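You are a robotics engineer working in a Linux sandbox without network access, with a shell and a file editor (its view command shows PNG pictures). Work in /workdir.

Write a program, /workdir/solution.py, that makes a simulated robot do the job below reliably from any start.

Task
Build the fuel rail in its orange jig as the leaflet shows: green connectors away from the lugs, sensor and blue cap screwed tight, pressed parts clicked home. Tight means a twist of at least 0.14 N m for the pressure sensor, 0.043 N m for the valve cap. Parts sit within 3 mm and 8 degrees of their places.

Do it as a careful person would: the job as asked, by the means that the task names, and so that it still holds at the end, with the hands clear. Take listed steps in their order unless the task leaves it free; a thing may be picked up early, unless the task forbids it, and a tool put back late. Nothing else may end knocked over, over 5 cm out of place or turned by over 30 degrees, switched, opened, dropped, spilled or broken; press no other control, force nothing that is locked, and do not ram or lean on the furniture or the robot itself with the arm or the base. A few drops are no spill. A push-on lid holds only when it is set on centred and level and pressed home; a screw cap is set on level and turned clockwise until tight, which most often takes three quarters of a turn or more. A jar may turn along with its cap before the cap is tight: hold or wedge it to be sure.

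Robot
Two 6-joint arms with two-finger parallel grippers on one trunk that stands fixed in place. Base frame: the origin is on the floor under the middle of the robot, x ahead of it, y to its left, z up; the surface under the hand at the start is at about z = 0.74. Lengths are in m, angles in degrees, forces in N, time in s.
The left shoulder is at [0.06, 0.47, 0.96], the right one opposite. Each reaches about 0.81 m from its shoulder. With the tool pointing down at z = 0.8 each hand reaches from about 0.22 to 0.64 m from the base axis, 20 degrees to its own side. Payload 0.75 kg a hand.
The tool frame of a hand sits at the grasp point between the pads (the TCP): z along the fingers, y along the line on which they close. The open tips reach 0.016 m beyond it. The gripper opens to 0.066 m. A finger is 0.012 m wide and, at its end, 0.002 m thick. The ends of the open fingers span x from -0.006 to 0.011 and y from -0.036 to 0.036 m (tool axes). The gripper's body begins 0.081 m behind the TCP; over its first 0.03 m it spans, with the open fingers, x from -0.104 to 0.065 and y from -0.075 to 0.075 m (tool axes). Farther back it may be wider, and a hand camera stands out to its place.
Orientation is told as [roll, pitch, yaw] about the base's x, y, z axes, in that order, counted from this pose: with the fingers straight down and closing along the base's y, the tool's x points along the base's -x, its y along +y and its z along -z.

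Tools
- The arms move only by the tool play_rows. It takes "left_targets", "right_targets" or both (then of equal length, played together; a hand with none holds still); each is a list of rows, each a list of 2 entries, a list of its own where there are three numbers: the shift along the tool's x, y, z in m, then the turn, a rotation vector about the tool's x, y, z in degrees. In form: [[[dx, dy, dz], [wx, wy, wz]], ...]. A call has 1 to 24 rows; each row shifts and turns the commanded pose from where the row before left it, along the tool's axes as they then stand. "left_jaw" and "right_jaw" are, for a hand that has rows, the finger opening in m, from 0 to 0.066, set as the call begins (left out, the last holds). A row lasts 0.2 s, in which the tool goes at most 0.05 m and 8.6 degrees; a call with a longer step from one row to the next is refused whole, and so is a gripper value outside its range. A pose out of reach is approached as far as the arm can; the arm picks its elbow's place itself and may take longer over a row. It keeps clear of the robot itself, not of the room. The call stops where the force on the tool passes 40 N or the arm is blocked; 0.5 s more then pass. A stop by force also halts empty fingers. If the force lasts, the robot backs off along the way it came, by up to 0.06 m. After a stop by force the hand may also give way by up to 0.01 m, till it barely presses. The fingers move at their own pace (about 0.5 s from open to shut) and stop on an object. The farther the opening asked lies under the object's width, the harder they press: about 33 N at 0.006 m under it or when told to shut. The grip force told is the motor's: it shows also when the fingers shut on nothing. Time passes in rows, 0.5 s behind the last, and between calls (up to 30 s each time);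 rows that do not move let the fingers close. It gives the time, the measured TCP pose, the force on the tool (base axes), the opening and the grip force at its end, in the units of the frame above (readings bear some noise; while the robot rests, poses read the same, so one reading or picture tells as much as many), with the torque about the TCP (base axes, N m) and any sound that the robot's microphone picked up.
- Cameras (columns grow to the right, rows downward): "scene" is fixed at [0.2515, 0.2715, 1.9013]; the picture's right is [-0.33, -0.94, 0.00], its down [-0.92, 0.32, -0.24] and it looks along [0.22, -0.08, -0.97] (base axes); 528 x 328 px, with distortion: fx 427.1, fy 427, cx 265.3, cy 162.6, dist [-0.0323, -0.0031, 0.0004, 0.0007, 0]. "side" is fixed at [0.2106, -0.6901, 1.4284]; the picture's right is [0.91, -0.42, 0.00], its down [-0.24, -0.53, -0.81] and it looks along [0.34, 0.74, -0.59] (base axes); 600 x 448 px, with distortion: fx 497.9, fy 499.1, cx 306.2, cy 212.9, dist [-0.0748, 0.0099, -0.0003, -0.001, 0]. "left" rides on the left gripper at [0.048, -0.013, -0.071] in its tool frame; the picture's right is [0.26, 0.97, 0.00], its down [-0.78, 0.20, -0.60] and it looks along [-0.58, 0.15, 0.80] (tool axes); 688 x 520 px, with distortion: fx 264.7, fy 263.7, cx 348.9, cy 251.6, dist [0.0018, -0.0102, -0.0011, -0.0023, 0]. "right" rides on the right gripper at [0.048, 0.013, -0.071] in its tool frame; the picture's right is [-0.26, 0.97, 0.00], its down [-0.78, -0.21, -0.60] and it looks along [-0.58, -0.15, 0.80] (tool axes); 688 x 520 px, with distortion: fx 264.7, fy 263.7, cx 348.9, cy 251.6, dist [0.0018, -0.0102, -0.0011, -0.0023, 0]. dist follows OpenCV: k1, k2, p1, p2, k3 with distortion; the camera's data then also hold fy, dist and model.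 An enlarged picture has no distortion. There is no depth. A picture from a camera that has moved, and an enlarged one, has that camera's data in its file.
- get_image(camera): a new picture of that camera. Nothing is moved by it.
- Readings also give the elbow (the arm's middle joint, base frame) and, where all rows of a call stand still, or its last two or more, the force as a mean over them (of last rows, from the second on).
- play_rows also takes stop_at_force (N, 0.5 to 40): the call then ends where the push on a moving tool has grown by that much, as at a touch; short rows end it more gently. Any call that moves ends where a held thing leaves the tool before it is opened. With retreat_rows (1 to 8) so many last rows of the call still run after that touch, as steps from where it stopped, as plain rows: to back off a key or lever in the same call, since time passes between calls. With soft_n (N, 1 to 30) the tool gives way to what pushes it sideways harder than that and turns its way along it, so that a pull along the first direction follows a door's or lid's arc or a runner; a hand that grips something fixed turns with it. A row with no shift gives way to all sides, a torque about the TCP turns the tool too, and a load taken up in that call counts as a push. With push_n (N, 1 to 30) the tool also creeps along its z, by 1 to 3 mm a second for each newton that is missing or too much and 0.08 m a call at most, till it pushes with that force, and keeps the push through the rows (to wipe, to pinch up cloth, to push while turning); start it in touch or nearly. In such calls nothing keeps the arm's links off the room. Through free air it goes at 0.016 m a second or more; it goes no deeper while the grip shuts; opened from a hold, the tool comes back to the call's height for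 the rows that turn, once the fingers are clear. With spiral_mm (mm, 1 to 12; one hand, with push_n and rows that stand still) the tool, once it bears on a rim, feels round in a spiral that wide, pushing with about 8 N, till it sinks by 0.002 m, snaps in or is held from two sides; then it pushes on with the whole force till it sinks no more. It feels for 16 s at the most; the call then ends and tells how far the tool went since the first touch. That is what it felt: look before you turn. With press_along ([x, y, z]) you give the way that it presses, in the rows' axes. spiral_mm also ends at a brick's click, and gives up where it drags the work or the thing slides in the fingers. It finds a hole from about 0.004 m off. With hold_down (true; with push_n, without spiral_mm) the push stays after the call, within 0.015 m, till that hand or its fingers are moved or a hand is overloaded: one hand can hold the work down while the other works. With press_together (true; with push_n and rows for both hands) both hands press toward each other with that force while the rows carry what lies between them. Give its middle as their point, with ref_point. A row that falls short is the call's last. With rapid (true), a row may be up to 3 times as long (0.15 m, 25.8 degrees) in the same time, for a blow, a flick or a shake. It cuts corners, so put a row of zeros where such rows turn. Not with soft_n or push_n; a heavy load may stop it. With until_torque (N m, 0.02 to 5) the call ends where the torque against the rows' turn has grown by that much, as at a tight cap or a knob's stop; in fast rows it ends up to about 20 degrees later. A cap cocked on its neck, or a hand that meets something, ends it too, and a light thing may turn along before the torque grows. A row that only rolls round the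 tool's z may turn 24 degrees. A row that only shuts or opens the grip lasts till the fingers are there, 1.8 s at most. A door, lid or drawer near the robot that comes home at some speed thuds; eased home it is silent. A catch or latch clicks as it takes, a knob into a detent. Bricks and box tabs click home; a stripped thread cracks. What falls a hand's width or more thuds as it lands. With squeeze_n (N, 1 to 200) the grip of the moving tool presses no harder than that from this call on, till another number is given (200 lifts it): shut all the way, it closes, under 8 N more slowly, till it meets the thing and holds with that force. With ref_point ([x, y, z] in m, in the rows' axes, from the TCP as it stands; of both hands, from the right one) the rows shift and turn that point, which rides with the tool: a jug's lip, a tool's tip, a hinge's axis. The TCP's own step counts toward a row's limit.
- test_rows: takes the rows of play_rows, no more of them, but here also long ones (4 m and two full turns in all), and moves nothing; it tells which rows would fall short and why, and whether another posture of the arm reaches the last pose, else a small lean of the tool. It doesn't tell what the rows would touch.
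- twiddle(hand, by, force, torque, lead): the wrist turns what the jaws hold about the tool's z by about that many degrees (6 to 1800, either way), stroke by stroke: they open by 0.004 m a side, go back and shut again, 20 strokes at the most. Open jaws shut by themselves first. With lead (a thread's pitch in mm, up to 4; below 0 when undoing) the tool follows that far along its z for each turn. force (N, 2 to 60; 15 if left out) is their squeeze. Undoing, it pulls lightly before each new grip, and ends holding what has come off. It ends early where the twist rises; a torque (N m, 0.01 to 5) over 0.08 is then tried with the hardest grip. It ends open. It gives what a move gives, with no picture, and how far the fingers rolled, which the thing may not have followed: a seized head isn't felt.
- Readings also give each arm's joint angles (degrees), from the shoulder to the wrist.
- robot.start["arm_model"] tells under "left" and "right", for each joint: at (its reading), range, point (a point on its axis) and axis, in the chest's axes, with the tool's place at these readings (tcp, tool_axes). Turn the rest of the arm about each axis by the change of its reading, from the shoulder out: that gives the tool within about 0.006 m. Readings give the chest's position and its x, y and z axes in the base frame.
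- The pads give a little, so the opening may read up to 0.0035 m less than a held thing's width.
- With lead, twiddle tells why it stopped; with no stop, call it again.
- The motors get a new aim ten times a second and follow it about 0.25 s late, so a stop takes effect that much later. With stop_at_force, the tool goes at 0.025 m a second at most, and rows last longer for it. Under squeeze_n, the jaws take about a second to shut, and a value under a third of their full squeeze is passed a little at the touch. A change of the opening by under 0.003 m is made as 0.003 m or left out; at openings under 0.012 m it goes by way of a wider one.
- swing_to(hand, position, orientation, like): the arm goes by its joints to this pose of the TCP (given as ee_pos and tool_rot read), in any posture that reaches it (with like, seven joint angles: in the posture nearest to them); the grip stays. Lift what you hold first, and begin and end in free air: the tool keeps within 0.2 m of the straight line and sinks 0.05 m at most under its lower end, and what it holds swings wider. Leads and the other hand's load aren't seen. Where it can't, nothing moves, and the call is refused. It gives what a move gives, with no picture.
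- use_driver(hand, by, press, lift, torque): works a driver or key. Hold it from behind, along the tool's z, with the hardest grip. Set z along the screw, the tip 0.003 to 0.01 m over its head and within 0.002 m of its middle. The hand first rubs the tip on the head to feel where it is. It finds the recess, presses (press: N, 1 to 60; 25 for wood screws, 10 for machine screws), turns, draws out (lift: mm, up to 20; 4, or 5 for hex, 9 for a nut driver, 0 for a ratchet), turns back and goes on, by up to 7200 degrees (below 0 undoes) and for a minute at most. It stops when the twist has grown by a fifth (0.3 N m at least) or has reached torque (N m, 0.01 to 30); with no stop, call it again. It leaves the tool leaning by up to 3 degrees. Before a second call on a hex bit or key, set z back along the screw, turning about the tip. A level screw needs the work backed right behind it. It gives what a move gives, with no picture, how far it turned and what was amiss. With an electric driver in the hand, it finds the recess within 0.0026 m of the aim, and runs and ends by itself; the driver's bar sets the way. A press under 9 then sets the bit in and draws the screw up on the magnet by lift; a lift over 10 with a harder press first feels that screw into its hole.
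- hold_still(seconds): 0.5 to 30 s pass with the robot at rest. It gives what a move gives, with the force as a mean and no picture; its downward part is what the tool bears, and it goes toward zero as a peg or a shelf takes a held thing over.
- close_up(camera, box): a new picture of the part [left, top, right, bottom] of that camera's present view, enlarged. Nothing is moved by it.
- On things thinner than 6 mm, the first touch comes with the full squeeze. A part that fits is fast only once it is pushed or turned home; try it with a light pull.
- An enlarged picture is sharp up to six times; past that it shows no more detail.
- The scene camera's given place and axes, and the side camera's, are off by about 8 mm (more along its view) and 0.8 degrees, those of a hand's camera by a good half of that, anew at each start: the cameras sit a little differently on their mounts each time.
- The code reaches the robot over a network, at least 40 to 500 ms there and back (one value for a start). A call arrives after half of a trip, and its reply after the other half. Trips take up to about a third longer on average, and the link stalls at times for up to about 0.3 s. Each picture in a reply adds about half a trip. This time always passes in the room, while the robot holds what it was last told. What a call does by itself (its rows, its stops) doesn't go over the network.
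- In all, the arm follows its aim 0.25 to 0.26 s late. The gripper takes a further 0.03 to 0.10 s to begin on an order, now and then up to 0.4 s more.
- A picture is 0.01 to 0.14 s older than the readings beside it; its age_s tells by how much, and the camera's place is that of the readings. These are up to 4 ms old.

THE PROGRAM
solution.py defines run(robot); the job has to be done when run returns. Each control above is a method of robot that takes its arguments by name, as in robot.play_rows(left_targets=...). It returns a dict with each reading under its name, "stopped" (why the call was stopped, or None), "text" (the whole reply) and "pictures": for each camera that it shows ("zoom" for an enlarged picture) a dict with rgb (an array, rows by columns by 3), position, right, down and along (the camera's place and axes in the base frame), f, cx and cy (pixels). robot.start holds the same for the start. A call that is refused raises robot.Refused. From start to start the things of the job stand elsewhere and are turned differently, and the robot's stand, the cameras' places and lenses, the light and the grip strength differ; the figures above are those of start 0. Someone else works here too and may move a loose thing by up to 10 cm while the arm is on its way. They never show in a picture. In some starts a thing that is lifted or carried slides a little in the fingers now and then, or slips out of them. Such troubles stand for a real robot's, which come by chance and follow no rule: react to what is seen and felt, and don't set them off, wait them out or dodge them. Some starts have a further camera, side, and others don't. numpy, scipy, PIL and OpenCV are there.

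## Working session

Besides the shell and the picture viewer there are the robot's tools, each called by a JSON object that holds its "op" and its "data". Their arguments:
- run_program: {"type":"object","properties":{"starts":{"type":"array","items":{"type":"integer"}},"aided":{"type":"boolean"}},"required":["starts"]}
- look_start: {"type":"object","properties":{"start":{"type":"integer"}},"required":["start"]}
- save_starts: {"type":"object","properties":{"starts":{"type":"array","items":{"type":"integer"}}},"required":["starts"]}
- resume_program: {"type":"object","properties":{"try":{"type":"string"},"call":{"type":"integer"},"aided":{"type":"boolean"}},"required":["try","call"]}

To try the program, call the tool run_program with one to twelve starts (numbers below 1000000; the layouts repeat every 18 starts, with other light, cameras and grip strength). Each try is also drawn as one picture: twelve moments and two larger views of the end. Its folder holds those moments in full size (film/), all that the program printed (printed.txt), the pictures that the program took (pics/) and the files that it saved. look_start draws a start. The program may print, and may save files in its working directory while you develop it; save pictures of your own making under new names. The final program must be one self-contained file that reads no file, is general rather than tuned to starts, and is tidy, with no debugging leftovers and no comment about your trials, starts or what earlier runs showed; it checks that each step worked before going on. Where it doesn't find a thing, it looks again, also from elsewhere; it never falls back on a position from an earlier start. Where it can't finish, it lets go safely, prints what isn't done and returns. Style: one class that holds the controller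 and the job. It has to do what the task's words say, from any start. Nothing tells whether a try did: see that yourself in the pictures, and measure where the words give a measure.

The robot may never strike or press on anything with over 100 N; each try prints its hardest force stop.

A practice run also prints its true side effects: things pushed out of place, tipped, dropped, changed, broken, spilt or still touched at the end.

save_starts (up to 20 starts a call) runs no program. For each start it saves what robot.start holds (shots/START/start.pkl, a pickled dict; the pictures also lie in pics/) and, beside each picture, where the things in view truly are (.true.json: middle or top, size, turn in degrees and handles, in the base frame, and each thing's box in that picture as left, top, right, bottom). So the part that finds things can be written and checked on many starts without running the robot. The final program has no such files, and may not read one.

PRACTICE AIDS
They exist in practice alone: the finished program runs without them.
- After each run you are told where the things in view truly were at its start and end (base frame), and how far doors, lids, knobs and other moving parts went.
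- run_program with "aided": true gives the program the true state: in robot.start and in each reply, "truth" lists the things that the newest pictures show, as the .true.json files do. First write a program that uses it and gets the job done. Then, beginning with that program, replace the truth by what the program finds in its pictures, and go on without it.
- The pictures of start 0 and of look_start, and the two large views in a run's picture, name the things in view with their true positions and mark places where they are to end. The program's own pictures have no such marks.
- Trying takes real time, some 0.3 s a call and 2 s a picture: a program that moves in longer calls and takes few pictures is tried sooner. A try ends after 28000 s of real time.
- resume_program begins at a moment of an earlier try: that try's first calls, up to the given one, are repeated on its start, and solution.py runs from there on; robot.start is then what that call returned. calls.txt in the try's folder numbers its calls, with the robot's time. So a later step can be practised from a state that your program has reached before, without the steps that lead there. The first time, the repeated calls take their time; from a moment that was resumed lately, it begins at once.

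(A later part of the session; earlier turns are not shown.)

```bash
cd /workdir && cat src/h_fit.py
```

```text
    # ------------------------------------------------------------ fitting

    @staticmethod
    def target(step):
        """The pose that the hand has to bring a step's part to."""
        return step.seat if step.cant is None else step.seat @ step.cant

    def seat_poses(self, arm, step):
        """The tool poses at which the held part is in its seat, and the effort of each."""
        part, grasps = arm.held, grasps_of(arm.held.kind)
        poses = self.target(step) @ (SPINS[:1] if part.kind in KEYED else SPINS) @ inverse(part.in_hand)
        lean = np.arctan2(-part.in_hand[0, 2], -part.in_hand[2, 2])
        drawback = grasps.drawbacks[part.grasp] + self.askew(part.kind, lean)
        costs = self.over_a_stroke(part.kind, self.delivery_effort(arm, poses))
        return poses, costs + (drawback if grasps.ends[part.grasp] == TOP else np.inf)

    @staticmethod
    def host_doubt(step):
        """How far the thing that takes a part may be from its drawn place."""
        shape, host = step.host
        to_middle = adjoint(shift(*-shape.middle) @ inverse(host) @ step.seat)
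        return to_middle @ scatter((0.8, 0.8, 0.3), 2.0 if shape is DRAWINGS['injector'] else 0.3) @ to_middle.T

    def around(self, step):
        """All that may hide some of a step's host."""
        return [(shape, pose) for shape, pose in self.fixed + self.blockers()
                if not (shape is step.host[0] and np.allclose(pose, step.host[1], atol=3))]

    def take_aim(self, arm, step):
        """Holds the part just over its seat and looks at both; gives the seat's pose as this arm has to reckon it."""
        part, (poses, costs) = arm.held, self.seat_poses(arm, step)
        seat = poses[np.argmin(costs + 0.1 * abs(self.joints(arm, poses)[0] - arm.q).max(1))] @ part.in_hand
        shape, host = step.host
        on_host, above = inverse(host) @ seat, shift(y=2.0 * (part.kind == 'bush'), z=step.depth + 9)
        if not self.travel(arm, above @ seat @ inverse(part.in_hand)):
            over_seat = np.linalg.norm((self.pose(arm) @ part.in_hand - seat)[:2, 3]) < 20
            return seat if self.slipped(arm) and over_seat else None
        for _ in range(3):
            before = part.in_hand
            view = self.picture(arm, np.vstack([self.framing(part, self.pose(arm) @ before, 8),
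                                                self.framing(part, seat, 14)]), 1.0 if part.kind == 'rail' else 2.5)
            if self.slipped(arm):
                break
            if not self.examine_held(arm, view):
                return self.set_down(arm)
            if apart(before, part.in_hand, 10, 10):
                return None
            pose = view.pose @ inverse(arm.camera) @ part.in_hand
            if part.kind != 'rail':
                fit = self.follow(view, shape, host, self.host_doubt(step), self.around(step) + [(part.drawing, pose)])
                seat = frame(seat[:3, :3], (fit.pose @ on_host)[:3, 3]) if fit.merit > LIKELY else seat
            miss = difference(above @ seat, pose)
            if np.linalg.norm(miss[:2]) < 3 and np.linalg.norm(miss[3:]) < 3 * DEG:
                break
            self.move(arm, above @ seat @ inverse(part.in_hand), 8)
        return seat

    def miss(self, arm, goal, point):
        """How far a point of the tool frame is from where it would be with the tool at the goal."""
        return carried(self.pose(arm), point) - carried(goal, point)

    def bear(self, arm, goal, point, force):
        """Pushes down at a point of the tool frame with about this force, along the line that leads to the goal."""
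        q, lower = self.joints(arm, shift(z=self.miss(arm, goal, point)[2] - np.array([0, 3])) @ goal)[0]
        way = np.sign(lower - arm.q) * (abs(lower - arm.q) > 0.05 * DEG)
        self.send(arm, [q - self.lag(arm, q, way) + self.yielding(arm, q, (0, 0, -force), point)] * 3)

    def hover(self, arm, goal, point, tolerance):
        """Comes down to a pose; as the joints' friction scatters the arm, this is repeated till a point is over its aim."""
        for attempt in range(8):
            self.drive(arm, self.straight(arm, shift(z=7) @ goal, goal, 2.4), True)
            miss = np.linalg.norm(self.miss(arm, goal, point) * (1, 1, 0.2))
            if miss < tolerance * (1 + attempt / 6) or self.slipped(arm):
                break
            self.move(arm, shift(z=7) @ goal)

    def push(self, arm, goal, point, depth, most):
        """Feeds down the last stretch to the goal with a rising force, till it clicks; gives the height that is left."""
        force, self.clicked = 3.0, False
        if self.miss(arm, goal, point)[2] > depth + 2:
            self.hover(arm, shift(z=depth + 2) @ goal, point, 1.1)
        height = self.miss(arm, goal, point)[2]
        while force <= (most if height < depth - RIM else min(most, 11)) and height > (-4 if most > 9 else -1.5):
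            if self.clicked or self.slipped(arm):
                break
            self.bear(arm, goal, point, force)
            before, height = height, self.miss(arm, goal, point)[2]
            force += 0 if before - height > 1 else 2 if force < 9 else 3
        self.anchor(arm)
        return height

    def spin_path(self, arm, pose, start, end):
        """The joint path that turns the held part, at this pose, about its axis from one angle to another."""
        angles = np.linspace(start, end, int(abs(end - start) / (7.6 * DEG)) + 2)[1:]
        return list(self.joints(arm, pose @ turn('z', angles) @ inverse(arm.held.in_hand))[0])

    def stroke(self, arm, pose, start, end, push=0.0):
        """Turns the hand clockwise about the part's axis; gives the torque, in N m, that the wrist reads at the end."""
        self.send(arm, self.aims(arm, self.spin_path(arm, pose, start, end), push)[0])
        return -arm.told[:3, 2] @ self.reading[arm.name + '_torque']

    def spin_range(self, arm, seat):
        """The angles between which the arm can turn the held part with ease, half a turn apart at most."""
        angles = np.arange(-12, 13) * 15 * DEG
        costs = self.delivery_effort(arm, seat @ turn('z', angles) @ inverse(arm.held.in_hand))
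        _, low, high = min((costs[i:j + 1].max() - 0.3 * (j - i) + 0.02 * i, i, j)
                           for i in range(13) for j in range(max(12, i + 3), i + 13))
        return angles[high], angles[low]

    def screw(self, arm, step, seat, height):
        """Turns the held part by more than its thread's length, and on till the fingers slip on it; tells if tight."""
        part, opening = arm.held, grasps_of(arm.held.kind).openings[arm.held.grasp]
        (high, low), pitch = self.spin_range(arm, seat), PITCHES[part.kind] / (2 * np.pi)
        pose, slips = shift(z=height) @ seat, 0
        self.stroke(arm, pose, 0, low, push=3)
        self.anchor(arm)
        self.grip(arm, opening)
        self.drive(arm, self.spin_path(arm, pose, low, low + 30 * DEG))
        idle = [self.stroke(arm, pose, low + angle * DEG, low + (angle - 10) * DEG) for angle in (30, 20, 10)]
        for height in np.arange(height + pitch * (2 * low - high), -3.5, pitch * (low - high)):
            pose, arm.jaw = shift(z=max(height, 0.5)) @ seat, opening
            self.anchor(arm)
            self.drive(arm, [arm.q] * 3 + self.spin_path(arm, pose, low, high))
            self.grip(arm, 0.0)
            twist = self.stroke(arm, pose, high, low)
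            idle += [twist] * int(height > 0.5)
            slips = slips + 1 if twist - np.median(idle) > SLIP_TWIST and not self.slipped(arm) else 0
            if slips >= 2 and height < -1.3:
                start = min(high, low + 90 * DEG)
                return part.kind == 'valve cap' or self.tighten(arm, seat, start, low, np.median(idle))
        return False

    def tighten(self, arm, seat, start, end, idle):
        """Takes the sensor by its hexagon and turns it in small steps till the twist is well over what is asked."""
        in_hand = arm.held.in_hand
        pose = shift(z=HEXAGON_HEIGHT - carried(inverse(in_hand), (PAD_X, 0, BITES[0][0]))[2]) @ seat
        self.anchor(arm)
        self.grip(arm, HEXAGON_OPENING)
        self.drive(arm, self.spin_path(arm, seat, end, start))
        self.move(arm, pose @ turn('z', start) @ inverse(in_hand), 4, True)
        self.grip(arm, 0.0)
        angles = np.arange(start, end, -4 * DEG)
        tight = any(self.stroke(arm, pose, a, b) - idle > SENSOR_TWIST for a, b in zip(angles, angles[1:]))
        self.grip(arm, HEXAGON_OPENING)
        return tight

    @staticmethod
    def snags(step):
        """Poses near which a part may stick on its way in: a bush cocked in the mouth of its hole, others too high."""
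        if step.kind == 'bush':
            return step.seat @ shift(z=11.5) @ SPINS[::3] @ turn('y', 32 * DEG) @ shift(z=-7)
        return step.seat @ shift(z=np.arange(5, step.depth, 5))

    def inspect(self, arm, step):
        """Looks at the part that was left in a seat; gives its fit, measured against its host."""
        part, (shape, host) = step.part, step.host
        view = self.picture(arm, self.framing(part, part.pose, 14), 1.5 if part.kind == 'rail' else 3)
        base = self.follow(view, shape, host, self.host_doubt(step), self.around(step))
        error = base.pose @ inverse(host) if base.merit > LIKELY else np.eye(4)
        to_middle, best = adjoint(shift(z=5 - part.drawing.middle[2])), Record(merit=-1.0)
        for poses, lean in ((np.array([part.pose, step.seat]), 1.0), (self.snags(step), 6.0)):
            doubt = to_middle @ scatter((0.6, 0.6, 1.5), (lean, lean, 1.0 if part.kind in KEYED else 15.0)) @ to_middle.T
            fit = self.follow(view, part.drawing, error @ poses, doubt, self.fixed + self.blockers(part))
            best = fit if fit.merit > best.merit + 0.05 else best
            if best.merit > PLAIN or part.kind == 'rail':
                break
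        best.pose = inverse(error) @ best.pose
        return best

    def check(self, arm, step, home):
        """Decides from a look at it whether a step is done, or its part is to be pressed again, or has gone astray."""
        part = step.part
        fits = [self.inspect(arm, step)] if self.covered(part, self.pose(arm) @ arm.camera) < 0.3 else []
        while len(fits) < 3 and not any(fit.merit > SURE for fit in fits):
            fits.append(self.inspect(self.look_at(part), step))
        fit = max(fits, key=lambda option: option.merit)
        part.pose = fit.pose if fit.merit > LIKELY else part.pose
        offset, lean = difference(step.seat, part.pose), slant(part.pose)
        awry = max(lean, abs(offset[5]) * (part.kind in KEYED))
        if fit.merit <= LIKELY and not home:
            step.part = None
            self.look_for(part)
        elif np.linalg.norm(offset[:3]) < 2.2 and awry < (1.5 if part.kind == 'rail' else 6) * DEG:
            step.done = home or part.kind in LAID
        elif part.kind == 'rail' or np.linalg.norm(offset[:2]) > 5.5 or lean > 45 * DEG:
            step.part = None
        if step.done and part.kind in KEYED:
            part.pose = step.seat

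    def reclaim(self, step):
        """Looks whether a part that has gone missing sits in this step's seat."""
        missing = [part for part in self.loose(step.kind) if part.pose is None]
        if missing and not step.part and not any(arm.held for arm in self.arms):
            part = step.part = missing[0]
            part.pose = step.seat
            fit = self.inspect(self.look_at(part), step)
            step.part, part.pose = (part, fit.pose) if fit.merit > PLAIN and part.kind != 'rail' else (None, None)

    def fit(self, arm, step, seat):
        """Lays, presses or screws the held part into its seat, and checks it; one that won't go in is kept in hand."""
        part, depth = arm.held, step.depth - (self.target(step) - step.seat)[2, 3]
        most = PUSHES.get(part.kind, 30) if step.cant is None else 5
        height = self.push(arm, seat @ inverse(part.in_hand), part.in_hand[:3, 3], depth, most)
        home = self.clicked
        if self.slipped(arm):
            height = 0.0
        elif not home and height > depth - RIM:
            self.move(arm, shift(z=10) @ self.pose(arm), 5)
            return
        elif part.kind in PITCHES:
            home = self.screw(arm, step, seat, height)
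            self.anchor(arm)
        step.part, part.pose = part, shift(z=0 if home else max(height, 0)) @ step.seat @ turn('z', heading(seat))
        self.let_go(arm, 50 if part.kind in ('rail', 'sensor') else 35)
        self.check(arm, step, home)

    def plan_touch(self, part, start, end, way=None):
        """The arm, its first pose and its fingertip for a stroke between two points, pushing down or a level way."""
        count = 4000
        poses, sides = hand_turns(self.rng, count, 35), self.rng.choice((-1, 1), count)
        tips = np.c_[PAD_X + np.clip(-40 * poses[:, 2, 0], -4, 4), sides * (OPEN / 2 + 1), np.full(count, TIP)]
        inward = -sides[:, None] * poses[:, :3, 1]
        if way is None:
            awry = 8 * abs(inward[:, 2])
        else:
            tips[:, :2] = np.c_[np.full(count, PAD_X), sides * OPEN / 2]
            awry = 25 * (1 - unit(inward * (1, 1, 0)) @ way) + 20 * np.maximum(-inward[:, 2], 0)
        poses[:, :3, 3] = start - (poses[:, :3, :3] @ tips[:, :, None])[:, :, 0]
        costs = np.array([self.effort(arm, shift(*end - start) @ poses, (OPEN, OPEN), part) + awry +
                          np.minimum(self.effort(arm, poses, (OPEN, OPEN), part), 10) / 2 +
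                          0.3 * abs(self.joints(arm, poses)[0] - arm.q).max(1) for arm in self.arms])
        index, k = np.unravel_index(costs.argmin(), costs.shape)
        self.arms[index].jaw = OPEN
        return self.arms[index] if costs.min() < np.inf else None, poses[k], tips[k]

    def stand_up(self, step):
        """Nudges the head of a bush that stands cocked in the mouth of its hole, so that it drops in."""
        part, (radius, height) = step.part, BUSH_HEAD
        outward = unit(part.pose[:3, 2] * (1, 1, 0))
        end = step.seat[:3, 3] + radius * outward + (0, 0, height)
        start = end + (4 + 20 * np.sin(slant(part.pose))) * outward
        arm, pose, _ = self.plan_touch(part, start, end, -outward)
        if arm and self.travel(arm, pose @ shift(z=-25)):
            self.move(arm, pose, 4, True)
            self.move(arm, shift(*end - start) @ pose, 2)
            self.move(arm, pose @ shift(z=-35), 10)
            self.check(arm, step, False)

    def press(self, step):
        """Presses a part that stands loose in its seat home with one fingertip; a ring is pressed on its high side."""
        part = step.part
        spot = np.r_[8 * unit(part.pose[2, :2]) * (part.kind == 'ring'), part.drawing.corners[:, 2].max()]
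        start, end = carried(part.pose, spot), carried(step.seat @ turn('z', heading(part.pose)), spot)
        arm, touch, tip = self.plan_touch(part, start, end)
        if arm and self.travel(arm, shift(z=15) @ touch):
            self.move(arm, shift(z=1) @ touch, 3, True)
            self.bear(arm, touch, tip, 4)
            self.push(arm, shift(*end - start) @ touch, tip, step.depth + 10, PUSHES.get(part.kind, 33))
            self.move(arm, self.pose(arm) @ shift(z=-35), 12)
            self.check(arm, step, self.clicked)

    # ------------------------------------------------------------ the job

    def loose(self, kind=None):
        return [part for part in self.parts if kind in (None, part.kind) and
                not any(step.part is part for step in self.steps)]

    def last_step(self, part):
        """The number of the last step that may need this part."""
        return max(k for k, step in enumerate(self.steps) if step.kind == part.kind)

    def room_at(self, part, offset=(0, 0, 0)):
        """The least effort of gripping a part where it lies, or beside that place."""
        grasps = grasps_of(part.kind)
        poses = shift(*offset) @ part.pose @ inverse(grasps.poses)
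        return min((self.effort(arm, poses, grasps.spans, part) + grasps.drawbacks).min() for arm in self.arms)

    def set_down(self, arm):
        """Empties a hand onto the table."""
        for _ in range(3):
            if self.still_holds(arm):
                self.put_down(arm, self.fitting_efforts(arm.held, self.steps[self.last_step(arm.held)].seat))
        if self.still_holds(arm):
            self.lower(arm)

    def set_aside(self, part):
        """Moves a part to a free place on the table."""
        for _ in range(3):
            arm = self.pick(part, self.fitting_efforts(part, self.steps[self.last_step(part)].seat))
            if arm:
                return self.set_down(arm)

    def make_way(self):
        """Moves the parts that lie in the way of the work, or that would be hard to get at by the time they're needed."""
        for part in self.loose():
            if part.pose is None or part.kind == 'rail' or (abs(part.pose[:2, 3]) > (330, 170)).any():
                continue
            points = carried(part.pose, part.drawing.skin)
            cover, effort = self.heights(points, 5, part), self.room_at(part)
            with self.as_built([step for step in self.steps[:self.last_step(part)] if not step.done]):
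                hindered = (self.heights(points, 5, part) > cover).any() or self.room_at(part) > effort + SETTING
            if hindered:
                self.set_aside(part)

    def plan_shove(self, part, way):
        """The effort, the arm and the first pose of a stroke of the shut fingers that moves a part this way."""
        points, count = carried(part.pose, part.drawing.skin), 40000
        sunk = [(self.heights(points + gone * way, 0, part) > points[:, 2] + 1).mean() for gone in (0, 8, 20)]
        starts, options = hand_turns(self.rng, count, 52), [(np.inf, None, None)]
        starts[:, :3, 3] = self.rng.choice(points, count) - self.rng.uniform(4, 14, (count, 1)) * way - \
            starts[:, :3, :3] @ (PAD_X, 0, TIP)
        hulls, tips = [carried(part.pose, hull) for hull in part.drawing.hulls], fingers(0)[fingers(0)[:, 2] > -8]
        for arm in self.arms if max(sunk) < sunk[0] + 0.04 else ():
            poses = starts[self.joints(arm, starts)[1] & (starts[:, 2, 3] > 0)][:1500]
            costs = np.max([self.effort(arm, shift(*gone * way) @ poses, (0, 0), part) for gone in (0, 15, 30)], axis=0)
            off_middle = np.cross((poses @ shift(PAD_X, 0, TIP))[:, :3, 3] - carried(part.pose, part.drawing.middle), way)
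            costs += np.linalg.norm(off_middle, axis=1) / 2.5
            rows = np.argsort(costs)[:500]
            spots = tips @ np.swapaxes(poses[rows, :3, :3], 1, 2) + poses[rows, None, :3, 3]
            gaps, bites = [distance_from(hulls, spots + gone * way).min(1) for gone in (0, 12)]
            costs = costs[rows] + np.maximum(bites + 4, 0) - 3 * way @ unit(self.shoulder(arm) - points.mean(0))
            options += [(cost, arm, pose) for cost, pose, fit in zip(costs, poses[rows], (gaps > 1.5) & (bites < -2)) if fit]
        return min(options, key=lambda option: option[0])

    def shove(self, part):
        """Pushes a part that no hand can grip a little way along the table; tells whether there was a way to."""
        options, room = [], self.room_at(part)
        for way in SPINS[::2, :3, 0]:
            rooms = np.array([self.room_at(part, gone * way) for gone in (20, 45)])
            cost, arm, start = self.plan_shove(part, way) if rooms.min() <= room - 0.5 else (np.inf, None, None)
            if cost < np.inf:
                options.append((cost + np.minimum(rooms, 15) @ (0.7, 0.5) + self.rng.uniform(0, 1.5), way, arm, start))
        if not options:
            return False
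        (_, way, arm, start), before = min(options, key=lambda option: option[0]), part.pose
        arm.jaw = OPEN
        self.travel(arm, self.standoff(arm, start, part))
        if self.examine(arm, part):
            start, arm.jaw = shift(*(part.pose - before)[:2, 3]) @ start, 0.0
            if self.travel(arm, shift(z=30) @ start) and self.move(arm, start, 6, True):
                self.move(arm, shift(*30 * way) @ start, 3)
                self.move(arm, shift(z=40) @ self.pose(arm), 12)
                part.pose = shift(*22 * way) @ part.pose
            self.grip(arm, OPEN)
        self.look_for(part)
        return True

    def free(self, part):
        """Makes room for the fingers at a part by moving a neighbour, or else the part; tells whether it moved any."""
        room, points = self.room_at(part), carried(part.pose, part.drawing.skin)
        tightness = room - 20 * (part.kind == 'rail')
        gaps = [(distance_from([carried(other.pose, hull) for hull in other.drawing.hulls], points).min(), other)
                for other in self.loose() if other is not part and other.pose is not None and other.kind != 'rail']
        for gap, other in sorted(gaps, key=lambda pair: pair[0]):
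            if tightness > 6.5 and gap < 30 and self.room_at(other) < 8:
                self.set_aside(other)
                return True
        return tightness > 15 and self.shove(part)

    def fetch(self, step):
        """Gets a part for a step into a hand that can fit it; gives that arm."""
        searches = meetings = 0
        for _ in range(14):
            arm = next((arm for arm in self.arms if self.still_holds(arm)), None)
            known = [part for part in self.loose(step.kind) if part.pose is not None]
            fitting = self.fitting_efforts(self.loose(step.kind)[0], self.target(step))
            if arm:
                own = self.seat_poses(arm, step)[1].min()
                if own < fitting.min() + SETTING + 1:
                    return arm
                meetings += 1
                by_foot = grasps_of(step.kind).ends[arm.held.grasp] == FOOT
                meeting = self.plan_meeting(arm, fitting) if by_foot and meetings % 4 else None
                if meeting and meeting.cost < np.inf and meeting.fitting < fitting.min() + SETTING + 2:
                    self.hand_over(arm, meeting)
                elif not self.put_down(arm, fitting):
                    if own < np.inf:
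                        return arm
                    self.set_down(arm)
            elif len(known) < len(self.loose(step.kind)) and searches < (1 if known else 3):
                searches += 1
                self.survey()
            elif known:
                efforts = [self.picking_efforts(part, part.pose, fitting).min() for part in known]
                self.pick(known[np.argmin(np.minimum(efforts, self.rng.uniform(40, 50, len(known))))], fitting)
        return None

    def plan_cant(self, step):
        """Where no hand can bring a bush in upright, it is stood aslant in the mouth of its hole; gives that slant."""
        part = self.loose(step.kind)[0]
        best, least = None, self.fitting_efforts(part, step.seat).min()
        for tilt, towards in product((8, 14, 20, 26) if step.kind == 'bush' else (), range(0, 181, 15)):
            cant, drawback = shift(z=7.8) @ turn('z', towards * DEG) @ turn('y', tilt * DEG) @ shift(z=-4), 4 + tilt / 5
            if least > drawback:
                cost = drawback + self.fitting_efforts(part, step.seat @ cant).min()
                best, least = (cant, cost) if cost < least else (best, least)
        return best

    def refit(self, step):
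        """Grips a part again that stands in its seat but isn't home, and fits it from there."""
        part, seat = step.part, step.part.pose.copy()
        arm = self.take(part, self.fitting_efforts(part, step.seat))
        step.part = part if part.pose is not None and np.allclose(part.pose[:2, 3], seat[:2, 3], atol=3) else None
        if arm:
            seat = self.pose(arm) @ part.in_hand
            self.fit(arm, step, shift(*seat[:2, 3], step.seat[2, 3]) @ turn('z', heading(seat)))

    def perform(self, step):
        """Carries out one step, in several attempts if need be; tells whether it is done."""
        self.make_way()
        step.cant = self.plan_cant(step)
        for attempt in range(1, 13):
            for arm in self.arms if attempt % 4 == 0 else ():
                self.set_down(arm)
            self.reclaim(step)
            if step.part and (step.kind in PITCHES or attempt % 4 == 0):
                self.refit(step)
            elif step.part and step.kind == 'bush' and slant(step.part.pose) > 12 * DEG:
                self.stand_up(step)
            elif step.part:
                self.press(step)
            else:
                arm = self.fetch(step)
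                if arm is None:
                    break
                seat = self.take_aim(arm, step)
                if seat is not None:
                    self.fit(arm, step, seat)
            if step.done:
                break
        return step.done

    def run(self):
        try:
            if self.get_ready():
                for _ in range(2):
                    if any(part.pose is None for part in self.parts):
                        self.survey()
                all(self.perform(step) for step in self.steps)
        except self.robot.Refused as refusal:
            print('The robot refused a move:', refusal)
        with suppress(self.robot.Refused):
            for arm in self.arms:
                self.set_down(arm)
            for arm in self.arms:
                self.park(arm)
        missing = [step.kind for step in self.steps if not step.done]
        print('Not done: ' + ', '.join(missing) + '.' if missing else 'The fuel rail is built.')


def run(robot):
    FuelRailJob(robot).run()
```

```bash
cd /workdir && cat src/g_handle.py; cat tmp/a2.py; cat tmp/t1.py; cat tmp/replay.py; cat tmp/ed.py
```

```text
    # ------------------------------------------------------------ choosing grasps

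    def effort(self, arm, poses, spans, part):
        """How awkward and how tight tool poses are, with the fingers shut and open as far as their spans tell."""
        lean, (q, usable) = np.pi - slant(poses), self.joints(arm, poses)
        usable &= lean < 52 * DEG
        stretched = (shoulder_load(q, part.weight) > SHOULDER_LIFTS) * (1 + np.maximum(q[:, 1] / DEG - 48, 0) ** 2 / 25)
        strained = np.maximum(strain(q), strain(self.joints(arm, shift(z=25) @ poses)[0]))
        cost, spans = np.where(usable, 2 * lean + strained + stretched, np.inf), np.broadcast_to(spans, (len(q), 2))
        for setback in arm.setbacks:
            cost += 4 * ((abs(poses - setback)[:, :3] @ (25, 25, 25, 1)).max(1) < 15)
        for shut, wide in np.unique(spans[usable], axis=0):
            rows = (spans == (shut, wide)).all(1)
            for opening, give in ((wide, 2.8), (shut, 1.5)):
                rows &= np.isfinite(cost)
                room = self.headroom(poses[rows], fingers(opening), 1, part)
                cost[rows] += np.where(room < -give, np.inf, (room < 0.8) * (3 - room))
            rows &= np.isfinite(cost)
            for margin, price in ((3, 1.5), (6, 0.4)):
                cost[rows] += price * (self.headroom(poses[rows], fingers(wide), margin, part) < 0.8)
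            room = self.headroom(poses[rows], HAND_SKIN, 6, part)
            cost[rows] += np.where(room < 2, np.inf, np.maximum(25 - room, 0) / 25 + np.maximum(8 - room, 0))
        return cost

    def delivery_effort(self, arm, poses):
        """The effort of taking what the arm holds to these tool poses."""
        cost = self.effort(arm, poses, grasps_of(arm.held.kind).spans[arm.held.grasp], arm.held)
        return np.where(arm.pinned & (self.joints(arm, poses)[0][:, 1] < arm.q[1]), np.inf, cost)

    @staticmethod
    def askew(kind, leans):
        """The drawback of fitting a part whose axis leans against the hand's; leaning one way, it hides its seat."""
        awry = leans / DEG - 3
        return 0.0 if kind == 'rail' else np.where(abs(awry - 5) < 35, (awry / np.where(awry > 0, 12, 9)) ** 2, np.inf)

    @staticmethod
    def over_a_stroke(kind, costs):
        """From the efforts at each spin, the worst in the quarter turn that a screwed part has to make from there."""
        return np.max([np.roll(costs, k, -1) for k in range(7)], axis=0) if kind in PITCHES else costs

    def fitting_efforts(self, part, seat):
        """For each arm and grasp, the effort of fitting the part with it."""
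        grasps = grasps_of(part.kind)
        drawbacks = np.where(grasps.ends == TOP, grasps.drawbacks + self.askew(part.kind, grasps.leans), np.inf)
        costs, rows = np.array([drawbacks, drawbacks]), np.isfinite(drawbacks)
        for arm, cost in zip(self.arms, costs):
            cost[rows] += self.effort(arm, seat @ inverse(grasps.poses[rows]), grasps.spans[rows], part)
            if part.kind not in KEYED:
                spun = self.over_a_stroke(part.kind, cost.reshape(-1, len(SPINS)))
                cost[:] = np.repeat(spun.min(1), len(SPINS))
        return costs

    def picking_efforts(self, part, pose, fitting, detour=SETTING):
        """For each arm and grasp, the effort of picking the part up at a pose and of all that has to follow."""
        grasps, costs = grasps_of(part.kind), []
        poses, stands = pose @ inverse(grasps.poses), (part.kind not in LYING) & (abs(grasps.leans) < 41 * DEG)
        for arm, own, other in zip(self.arms, fitting, fitting[::-1]):
            handing = np.where((grasps.ends == FOOT) & (abs(grasps.leans) > 55 * DEG), HANDING + other.min(), np.inf)
            setting = detour + np.where(stands | (part.kind == 'rail'), 0, HANDING) + fitting.min()
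            onward = np.min([own, handing, setting], axis=0)
            costs.append(self.effort(arm, poses, grasps.spans, part) + grasps.drawbacks + onward)
        return np.array(costs)

    def plan_meeting(self, giver, fitting):
        """The other arm's best grasp on what the giver holds, its effort, and where the giver should hold it out."""
        part, taker, best = giver.held, self.other(giver), Record(cost=np.inf)
        grasps, costs = grasps_of(part.kind), fitting[self.arms.index(taker)].copy()
        takes, rows = part.in_hand @ inverse(grasps.poses), np.argsort(costs)[:150]
        for opening in np.unique(grasps.openings[rows]):
            same = rows[grasps.openings[rows] == opening]
            points = np.vstack([fingers(opening), fingers(opening - 9), HAND_SKIN[::2]])
            points = points @ np.swapaxes(takes[same, :3, :3], 1, 2) + takes[same, None, :3, 3]
            gaps = distance_from(hand_hulls(giver.opening + 3), points).min(1)
            costs[same] += np.where(gaps > 1.5, 4 / np.maximum(gaps, 1.5), np.inf)
        spots = carried(self.base, self.rng.uniform((290, -90, 80), (460, 90, 190), (4000, 3)) + (0, 0, TABLE_HEIGHT))
        poses = shift(*spots.T) @ hand_turns(self.rng, 4000, 80)
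        for grasp in rows[np.argsort(costs[rows])[:8]]:
            cost, hands = costs[grasp] + spots[:, 2] / 150, ((giver, poses), (taker, poses @ takes[grasp]))
            for arm, options in hands:
                q, usable = self.joints(arm, options)
                cost = cost + np.where(usable, strain(q) + 0.3 * (np.pi - slant(options)) ** 4, np.inf)
            for k in np.argsort(cost)[:20]:
                if cost[k] < best.cost and all(self.headroom(options[k], self.riders(arm), 30) > 25 and
                                               self.headroom(options[k] @ shift(z=-130), HAND_SKIN, 5) > 0
                                               for arm, options in hands):
                    best = Record(cost=cost[k], grasp=grasp, pose=poses[k], fitting=costs[grasp])
        return best

    def rests_for(self, part):
        """The turns in which a held part is best set down: steady, with the fingers side by side over the table."""
        tilts = {'rail': (0,), 'ring': (0, 45, 135)}.get(part.kind, (0, 90, 180))
        spins = {'rail': 360, 'injector': 180, 'sensor': 60}.get(part.kind, 15)
        rests = np.array([turn('y', tilt * DEG) @ turn('z', spin * DEG) for tilt in tilts
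                          for spin in range(0, 360, spins)])
        rests[:, 2, 3] = 0.3 - (part.drawing.corners @ rests[:, 2, :3].T).min(0)
        hands = rests @ inverse(part.in_hand)
        tips = (fingers(grasps_of(part.kind).openings[part.grasp]) @ hands[:, 2, :3].T + hands[:, 2, 3]).min(0)
        drops = np.maximum(1.5 - tips, 0)
        awry = abs(hands[:, 2, 1]) + drops / 8 + 9 * (np.pi - slant(hands) > 52 * DEG) + \
            (part.kind in LYING) * abs(rests[:, 2, 2]) - (part.kind == 'ring') * rests[:, 2, 2]
        return (shift(z=drops) @ rests)[awry < awry.min() + 0.1]

    def plan_setting(self, arm, fitting):
        """A free place on the table for what the arm holds, from which it is best taken further."""
        part, rests, count = arm.held, self.rests_for(arm.held), 40000
        spots = np.c_[self.rng.uniform(240, 700, count), self.rng.normal(0, 260, count), np.zeros(count)]
        poses = shift(*(carried(self.base, spots) * (1, 1, 0)).T) @ turn('z', self.rng.uniform(0, 2 * np.pi, count)) @ \
            rests[self.rng.integers(len(rests), size=count)]
        q, free = self.joints(arm, poses @ inverse(part.in_hand))
        free &= (strain(q) < 4) & (q[:, 1] > (arm.q[1] if arm.pinned else -np.pi))
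        with self.as_built(self.steps[:self.last_step(part)]):
            for point in part.drawing.skin[::3]:
                spots = poses[free, :3, :3] @ point + poses[free, :3, 3]
                free[free] = (self.heights(spots, 12 if part.kind == 'rail' else 22) == 0) & self.on_bench(spots, 15)
            poses, swings = poses[free][:2000], abs(q - arm.q).max(1)[free][:2000]
            costs = self.delivery_effort(arm, poses @ inverse(part.in_hand)) / 2 + swings
            rows = []
            for taker in self.arms:
                beyond = np.maximum(np.linalg.norm(poses[:, :2, 3] - self.shoulder(taker)[:2], axis=1) - 500, 0)
                order = np.argsort(costs + beyond / 30 + self.rng.uniform(0, 1.2, len(costs)))
                rows += [k for k in order[:20] if np.isfinite(costs[k])]
            rows.sort(key=lambda k: costs[k] + self.picking_efforts(part, poses[k], fitting, 3 * SETTING).min())
        return next((pose for pose in poses[rows] if self.overloaded(arm, arm.q) or
                     self.route(arm, shift(z=20) @ pose @ inverse(part.in_hand))[1] < 8), None)

    # ------------------------------------------------------------ handling

    def slipped(self, arm):
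        """Whether the fingers have shut on nothing where they should hold a part."""
        return arm.held is not None and arm.opening < grasps_of(arm.held.kind).widths[arm.held.grasp] - 6

    def standoff(self, arm, pose, part):
        """A pose back along the tool's axis, with room for the hand, from which the camera sees the work."""
        poses = pose @ shift(z=-np.arange(50, 130, 10))
        return poses[np.argmax(self.headroom(poses, self.riders(arm), 5, part) > 6)]

    def close_on(self, arm, part, grasp, pose):
        """Comes in along the tool's axis and shuts the fingers on a part; gives its pose in the hand, if it is there."""
        grasps = grasps_of(part.kind)
        arm.jaw, planned, depth = grasps.openings[grasp], grasps.poses[grasp], grasps.depths[grasp]
        goal, spot, long = pose @ inverse(planned), np.array([PAD_X, 0, depth]), part.kind == 'rail'
        aim, overlap = goal @ shift(z=2.5 * long), max(TIP - depth, 2.0)
        for back in (30, 12):
            near = aim @ shift(z=-back)
            self.drive(arm, self.straight(arm, self.pose(arm), near, 20) + self.straight(arm, near, aim, 6), True)
            miss = carried(inverse(self.pose(arm)) @ goal, spot) - spot
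            if miss[2] > 7 or (miss[2] < overlap / 2 and (long or np.hypot(miss[0], miss[2]) < 1.6)):
                break
            aim = aim @ shift(*miss)
        if np.linalg.norm(miss) < 7 and miss[2] < overlap + 0.5:
            self.grip(arm, 0.0, squeeze_n=SQUEEZES.get(part.kind, 200))
            if -6 < arm.opening - grasps.widths[grasp] < 2.5:
                return shift(*miss * (1, 0, 1)) @ planned
        arm.setbacks.append(goal)
        self.grip(arm, grasps.openings[grasp])
        self.move(arm, self.pose(arm) @ shift(z=-40), 12)
        return None

    def let_go(self, arm, back=40):
        """Opens the fingers and draws them back along their axis."""
        part, arm.held, arm.pinned = arm.held, None, False
        self.grip(arm, max(grasps_of(part.kind).openings[part.grasp], arm.jaw))
        self.move(arm, self.pose(arm) @ shift(z=-back), 12)

    def take(self, part, fitting):
        """Grips a part with the grasp that suits what follows, after a close look at it; gives the arm that has it."""
        grasps, arm = grasps_of(part.kind), None
        for _ in range(4):
            costs, poses = self.picking_efforts(part, part.pose, fitting), part.pose @ inverse(grasps.poses)
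            if arm:
                swings = np.arccos(np.clip(((poses[:, :3, :3] * self.pose(arm)[:3, :3]).sum((1, 2)) - 1) / 2, -1, 1))
                costs += 0.7
                costs[self.arms.index(arm)] += np.minimum(swings, 0.7) - 0.7
            index, grasp = np.unravel_index(costs.argmin(), costs.shape)
            if np.isinf(costs.min()):
                return None
            if arm is self.arms[index] and swings[grasp] < 0.7:
                break
            arm = self.arms[index]
            arm.jaw = min(grasps.openings[grasp] + 20, OPEN)
            self.travel(arm, self.standoff(arm, poses[grasp], part))
            if not self.examine(arm, part):
                arm.setbacks.append(poses[grasp])
                self.look_for(part)
                return None
        in_hand = self.close_on(arm, part, grasp, part.pose)
        if in_hand is None:
            return None
        arm.held, part.in_hand, part.grasp, part.pose = part, in_hand, grasp, None
        return arm

    def pick(self, part, fitting):
        """Takes a part and lifts it, after making room at it if need be; gives the arm that has it."""
        for _ in range(5):
            if part.pose is None or not self.free(part):
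                break
        arm = None if part.pose is None else self.take(part, fitting)
        if arm:
            self.move(arm, shift(z=30) @ self.pose(arm), 8)
        return arm

    def still_holds(self, arm):
        """Tells whether the part is still in the hand; one that has slipped out is looked for."""
        if self.slipped(arm):
            part = arm.held
            part.pose = self.pose(arm) @ part.in_hand
            self.let_go(arm)
            self.look_for(part)
        return arm.held is not None

    def put_down(self, arm, fitting):
        """Sets the held part on a free place of the table; tells whether there was one."""
        part = arm.held
        for _ in range(3):
            pose, before = self.plan_setting(arm, fitting), part.in_hand
            if pose is None or not self.travel(arm, shift(z=20) @ pose @ inverse(before)):
                return pose is not None
            seen = self.examine_held(arm, self.picture(arm, self.framing(part, self.pose(arm) @ before, 12), 3))
            if not apart(before, part.in_hand, 10, 8):
                break
        self.move(arm, pose @ inverse(part.in_hand), 4, True)
        part.pose = shift(z=0.3 - carried(pose, part.drawing.corners)[:, 2].min()) @ pose
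        self.let_go(arm)
        if not seen or abs(np.sin(2 * slant(pose))) > 0.5:
            self.look_for(part)
        return True

    def lower(self, arm):
        """Lowers the held part onto whatever is under it, and lets it go there."""
        part = arm.held
        self.move(arm, shift(z=1 - self.headroom(self.pose(arm), self.riders(arm), 1)) @ self.pose(arm), 4)
        part.pose = self.pose(arm) @ part.in_hand
        self.let_go(arm)
        self.look_for(part)

    def hand_over(self, giver, meeting):
        """The giver holds the part out by its foot, and the other hand takes it by its top."""
        part, taker = giver.held, self.other(giver)
        grasps = grasps_of(part.kind)
        if not self.travel(giver, meeting.pose):
            return
        pose = self.pose(giver) @ part.in_hand
        goal, taker.jaw = pose @ inverse(grasps.poses[meeting.grasp]), min(grasps.openings[meeting.grasp] + 20, OPEN)
        self.travel(taker, goal @ shift(z=-130), alone=False)
        self.move(taker, goal @ shift(z=-50), 30)
        view, in_hand = self.picture(taker, self.framing(part, pose, 12), 3), None
        fit = self.follow_held(view, part, self.pose(giver), 1.0, [(fingertip_drawing(giver.opening), self.pose(giver))])
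        if fit.merit > LIKELY and apart(pose, fit.pose, 10, 12):
            part.in_hand = inverse(self.pose(giver)) @ fit.pose
        elif fit.merit > LIKELY:
            in_hand = self.close_on(taker, part, meeting.grasp, fit.pose)
        if in_hand is None:
            self.move(taker, goal @ shift(z=-130), 30)
            return
        self.let_go(giver, 110)
        taker.held, part.in_hand, part.grasp = part, in_hand, meeting.grasp
exec(open('/workdir/tmp/t1.py').read())
import glob
def scan(self,power,count,tries,steep,dist):
    grid = np.meshgrid(np.arange(240, 790, 20), np.arange(-670, 680, 20), TABLE_HEIGHT)
    cells = carried(self.base, np.stack(grid, -1).reshape(-1, 3))
    wanted = np.full(len(cells),2.0)
    nearest = np.argmin([np.linalg.norm(cells - self.shoulder(arm), axis=1) for arm in self.arms], axis=0)
    n=0
    for k, arm in enumerate(self.arms):
        for _ in range(count):
            own = np.flatnonzero((nearest == k) & (wanted > 0))
            w=wanted**power
            if w[own].sum() < 60: break
            poses = self.facing(arm, cells[self.rng.choice(own, tries)], dist, hand_turns(self.rng, tries, 35), -0.25)
            q, usable = self.joints(arm, poses)
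            usable &= (self.headroom(poses, self.riders(arm), 30) > 30) & (abs(q[:, 3]) < 90 * DEG)
            cameras = poses[usable] @ arm.camera
            sight = cells - cameras[:, None, :3, 3]
            pixels = project(self.lenses[arm.name], sight @ cameras[:, :3, :3])
            shown = (abs(pixels - (344, 128)) < (325, 112)).all(-1) & (unit(sight)[..., 2] < -steep)
            gains = shown @ (w * np.where(nearest == k, 1, 0.5)) / (4 + abs(q[usable] - arm.q).max(1))
            arm.q=q[usable][gains.argmax()]; n+=1
            wanted = np.maximum(wanted - shown[gains.argmax()], 0)
    return n,(wanted==2).sum(),(wanted==1).sum(),usable.sum()
for cfg in ((2,8,500,0.72,340),(4,8,500,0.72,340),(4,8,1500,0.72,340),(4,9,1500,0.72,340),(4,9,1500,0.66,340),(4,10,1500,0.72,340)):
    out=[]; t=time.process_time()
    for d in sorted(glob.glob('/workdir/runs/055_*')):
        job=offline(sorted(glob.glob(d+'/state*.pkl'))[0])
        for p in job.parts: p.pose=None
        job.barred[:]=0
        behind = carried(job.base, block(inverse(job.base)[0, 3] + 170, 1300, -900, 900, 0, 1))
        fill(job.barred, behind[:, :2] - MAP_CORNER, 255); job.maps={}
        out.append(scan(job,*cfg))
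    out=np.array(out); print(cfg,out[:,1],out.mean(0),'%.1f'%((time.process_time()-t)/9))
import sys; sys.path.insert(0,'/workdir/dev')
import os; os.chdir('/tmp')
src=open('/workdir/dev/job.py').read()+open('/workdir/dev/harness.py').read()+open('/workdir/dev/common.py').read()
exec(src)
class R: 
    n=0; clock=0; Refused=Exception
def offline(path, tape=None):
    r=R(); f=open(os.path.dirname(path)+'/tape.pkl','rb'); r.start=pickle.load(f)[2]
    job=X.restore(r,path); return job
exec(open('/workdir/tmp/t1.py').read())
class Replay:
    Refused=KeyError
    def __init__(self,d):
        self.f=open(d+'/tape.pkl','rb'); self.start=pickle.load(self.f)[2]; self.n=0; self.clock=0
    def __getattr__(self,name):
        def go(**k):
            nm,kk,r=pickle.load(self.f); assert nm==name,(nm,name,self.n)
            self.n+=1; self.clock=r.get('clock',0)
            r['pictures']={c:{**p,'rgb':cv2.imdecode(p['rgb'],1)} for c,p in r['pictures'].items()}
            return r
        return go
def views_of(job,d,n0,n1):
    """views of the close-ups between calls n0 and n1, with the job's calibration"""
    f=open(d+'/tape.pkl','rb'); pickle.load(f); out=[]
    for n in range(1,n1+1):
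        nm,k,r=pickle.load(f)
        if nm!='close_up':
            job.reading=r
            if n>n0-3:
                for a in job.arms: job.read(a)
        elif n>n0:
            shot=r['pictures']['zoom']; shot['rgb']=cv2.imdecode(shot['rgb'],1)
            v=job.view_of(job.arms[k['camera']=='right'],shot); v.n=n; out.append(v)
    return out
def sub(path, old, new):
    path='/workdir/'+path
    s=open(path).read()
    assert s.count(old)==1,(path,old,s.count(old))
    open(path,'w').write(s.replace(old,new))
def between(path, a, b, new):
    path='/workdir/'+path
    s=open(path).read()
    i=s.index(a); j=s.index(b,i+1) if b else len(s)
    open(path,'w').write(s[:i]+new+s[j:])
```

```bash
cd /workdir && cp -r src src_bak7 && grep -n "survey\|views" runs/055_start45/log.txt | head -20; sed -n 1,60p src/c_vision.py
```

```text
3:#58 t=113 cpu=5 survey None 2000.0
4:#111 t=186 cpu=8 views 32
5:#111 t=186 cpu=62 surveyed; missing ['ring'] rss 471 104
6:#111 t=186 cpu=62 checkpoint survey
7:#111 t=186 cpu=62 survey None 2000.0
8:#162 t=285 cpu=65 views 32
9:#162 t=285 cpu=70 surveyed; missing [] rss 479 113
10:#162 t=285 cpu=70 checkpoint survey
128:#518 t=1072 cpu=147 survey [317.5  202.49   0.  ] 73.76017805117361
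129:#524 t=1077 cpu=148 views 4
130:#524 t=1077 cpu=148 surveyed; missing [] rss 479 131
160:#579 t=1180 cpu=159 survey [93. 26.  0.] 73.76017805117361
161:#585 t=1186 cpu=159 views 4
162:#585 t=1186 cpu=160 surveyed; missing ['bush'] rss 479 131
163:#585 t=1186 cpu=160 survey [93. 26.  0.] 173.76017805117363
164:#595 t=1202 cpu=161 views 6
165:#595 t=1202 cpu=163 surveyed; missing ['bush'] rss 479 131
170:#597 t=1207 cpu=164 survey None 2000.0
171:#647 t=1274 cpu=167 views 32
172:#647 t=1274 cpu=176 surveyed; missing ['bush'] rss 506 139


# ---------------------------------------------------------------- seeing

PAINT_HUES = np.array([0, 0, 0, 40, 29, 60, 83, 75, 174, 238]) * DEG
PAINT_DEPTHS = np.array([1, 1, 1, 0.98, 1.25, 1.16, 1.3, 0.78, 0.75, 0.76])


def project(view, points):
    """Pixels of points that are given in the camera's frame."""
    return points[..., :2] / np.maximum(points[..., 2:], 2.0) * view.focal + view.centre


def rays(view, pixels):
    """The directions in the world that these pixels look along."""
    flat = (np.asarray(pixels) - view.centre) / view.focal
    return np.concatenate([flat, np.ones_like(flat[..., :1])], -1) @ view.pose[:3, :3].T


def on_level(view, pixels, height):
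    """Where these pixels' rays meet a level."""
    way, eye = rays(view, pixels), view.pose[:3, 3]
    return eye + way * ((height - eye[2]) / np.minimum(way[..., 2:], -1e-3))


def fill(image, pixels, value):
    corners = cv2.convexHull(np.clip(pixels * 8, -1e6, 1e6).round().astype(np.int32))
    cv2.fillConvexPoly(image, corners, value, shift=3)


def in_sight(view, points):
    """The pixels of points given in the camera's frame, and whether these are in the picture and past the fingers."""
    pixels = project(view, points)
    whole = np.clip(pixels.round(), 0, np.array(view.masked.shape[::-1]) - 1).astype(int)
    return pixels, (points[..., 2] > 20) & (view.masked[whole[..., 1], whole[..., 0]] == 0)


def tones_of(rgb, grey):
    """Log brightness and two log colour ratios, all zero for the table's grey."""
    logs = cv2.log(cv2.GaussianBlur(rgb.astype(np.float32), (0, 0), 0.8) * np.float32(128 / grey) + 8)
    mix = np.float32([[1 / 3, 1 / 3, 1 / 3, -np.log(136)], [1, -1, 0, 0], [0.5, 0.5, -1, 0]])
    return cv2.transform(logs, mix)


def likeness(tones, paint, width=12 * DEG):
    """How well tones agree with a paint, from 0 to 1."""
    light, a, b = np.moveaxis(tones, -1, 0)
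    depth = np.hypot(a, b) + 1e-6
    agreement = (a * np.cos(PAINT_HUES[paint]) + b * np.sin(PAINT_HUES[paint])) / depth
    coloured = np.exp((agreement - 1) / width ** 2) * np.clip(depth / PAINT_DEPTHS[paint] / 0.3 - 1, 0, 1)
    plain = np.clip((0.5 - depth) / 0.2, 0, 1)
    return np.where(paint > BLACK, coloured, np.where(paint == BLACK, plain * np.clip(-light / 0.3 - 0.7, 0, 1), plain))


def edges(view, shape, pose, blockers=()):
    """The edges of a drawing that the picture can show, where the (drawing, pose) blockers let it."""
    to_camera = inverse(view.pose) @ pose
    eye = inverse(to_camera)[:3, 3]
    rows = outline(shape, eye)
    rows = rows[in_sight(view, carried(to_camera, rows[:, :3]))[1]]
```

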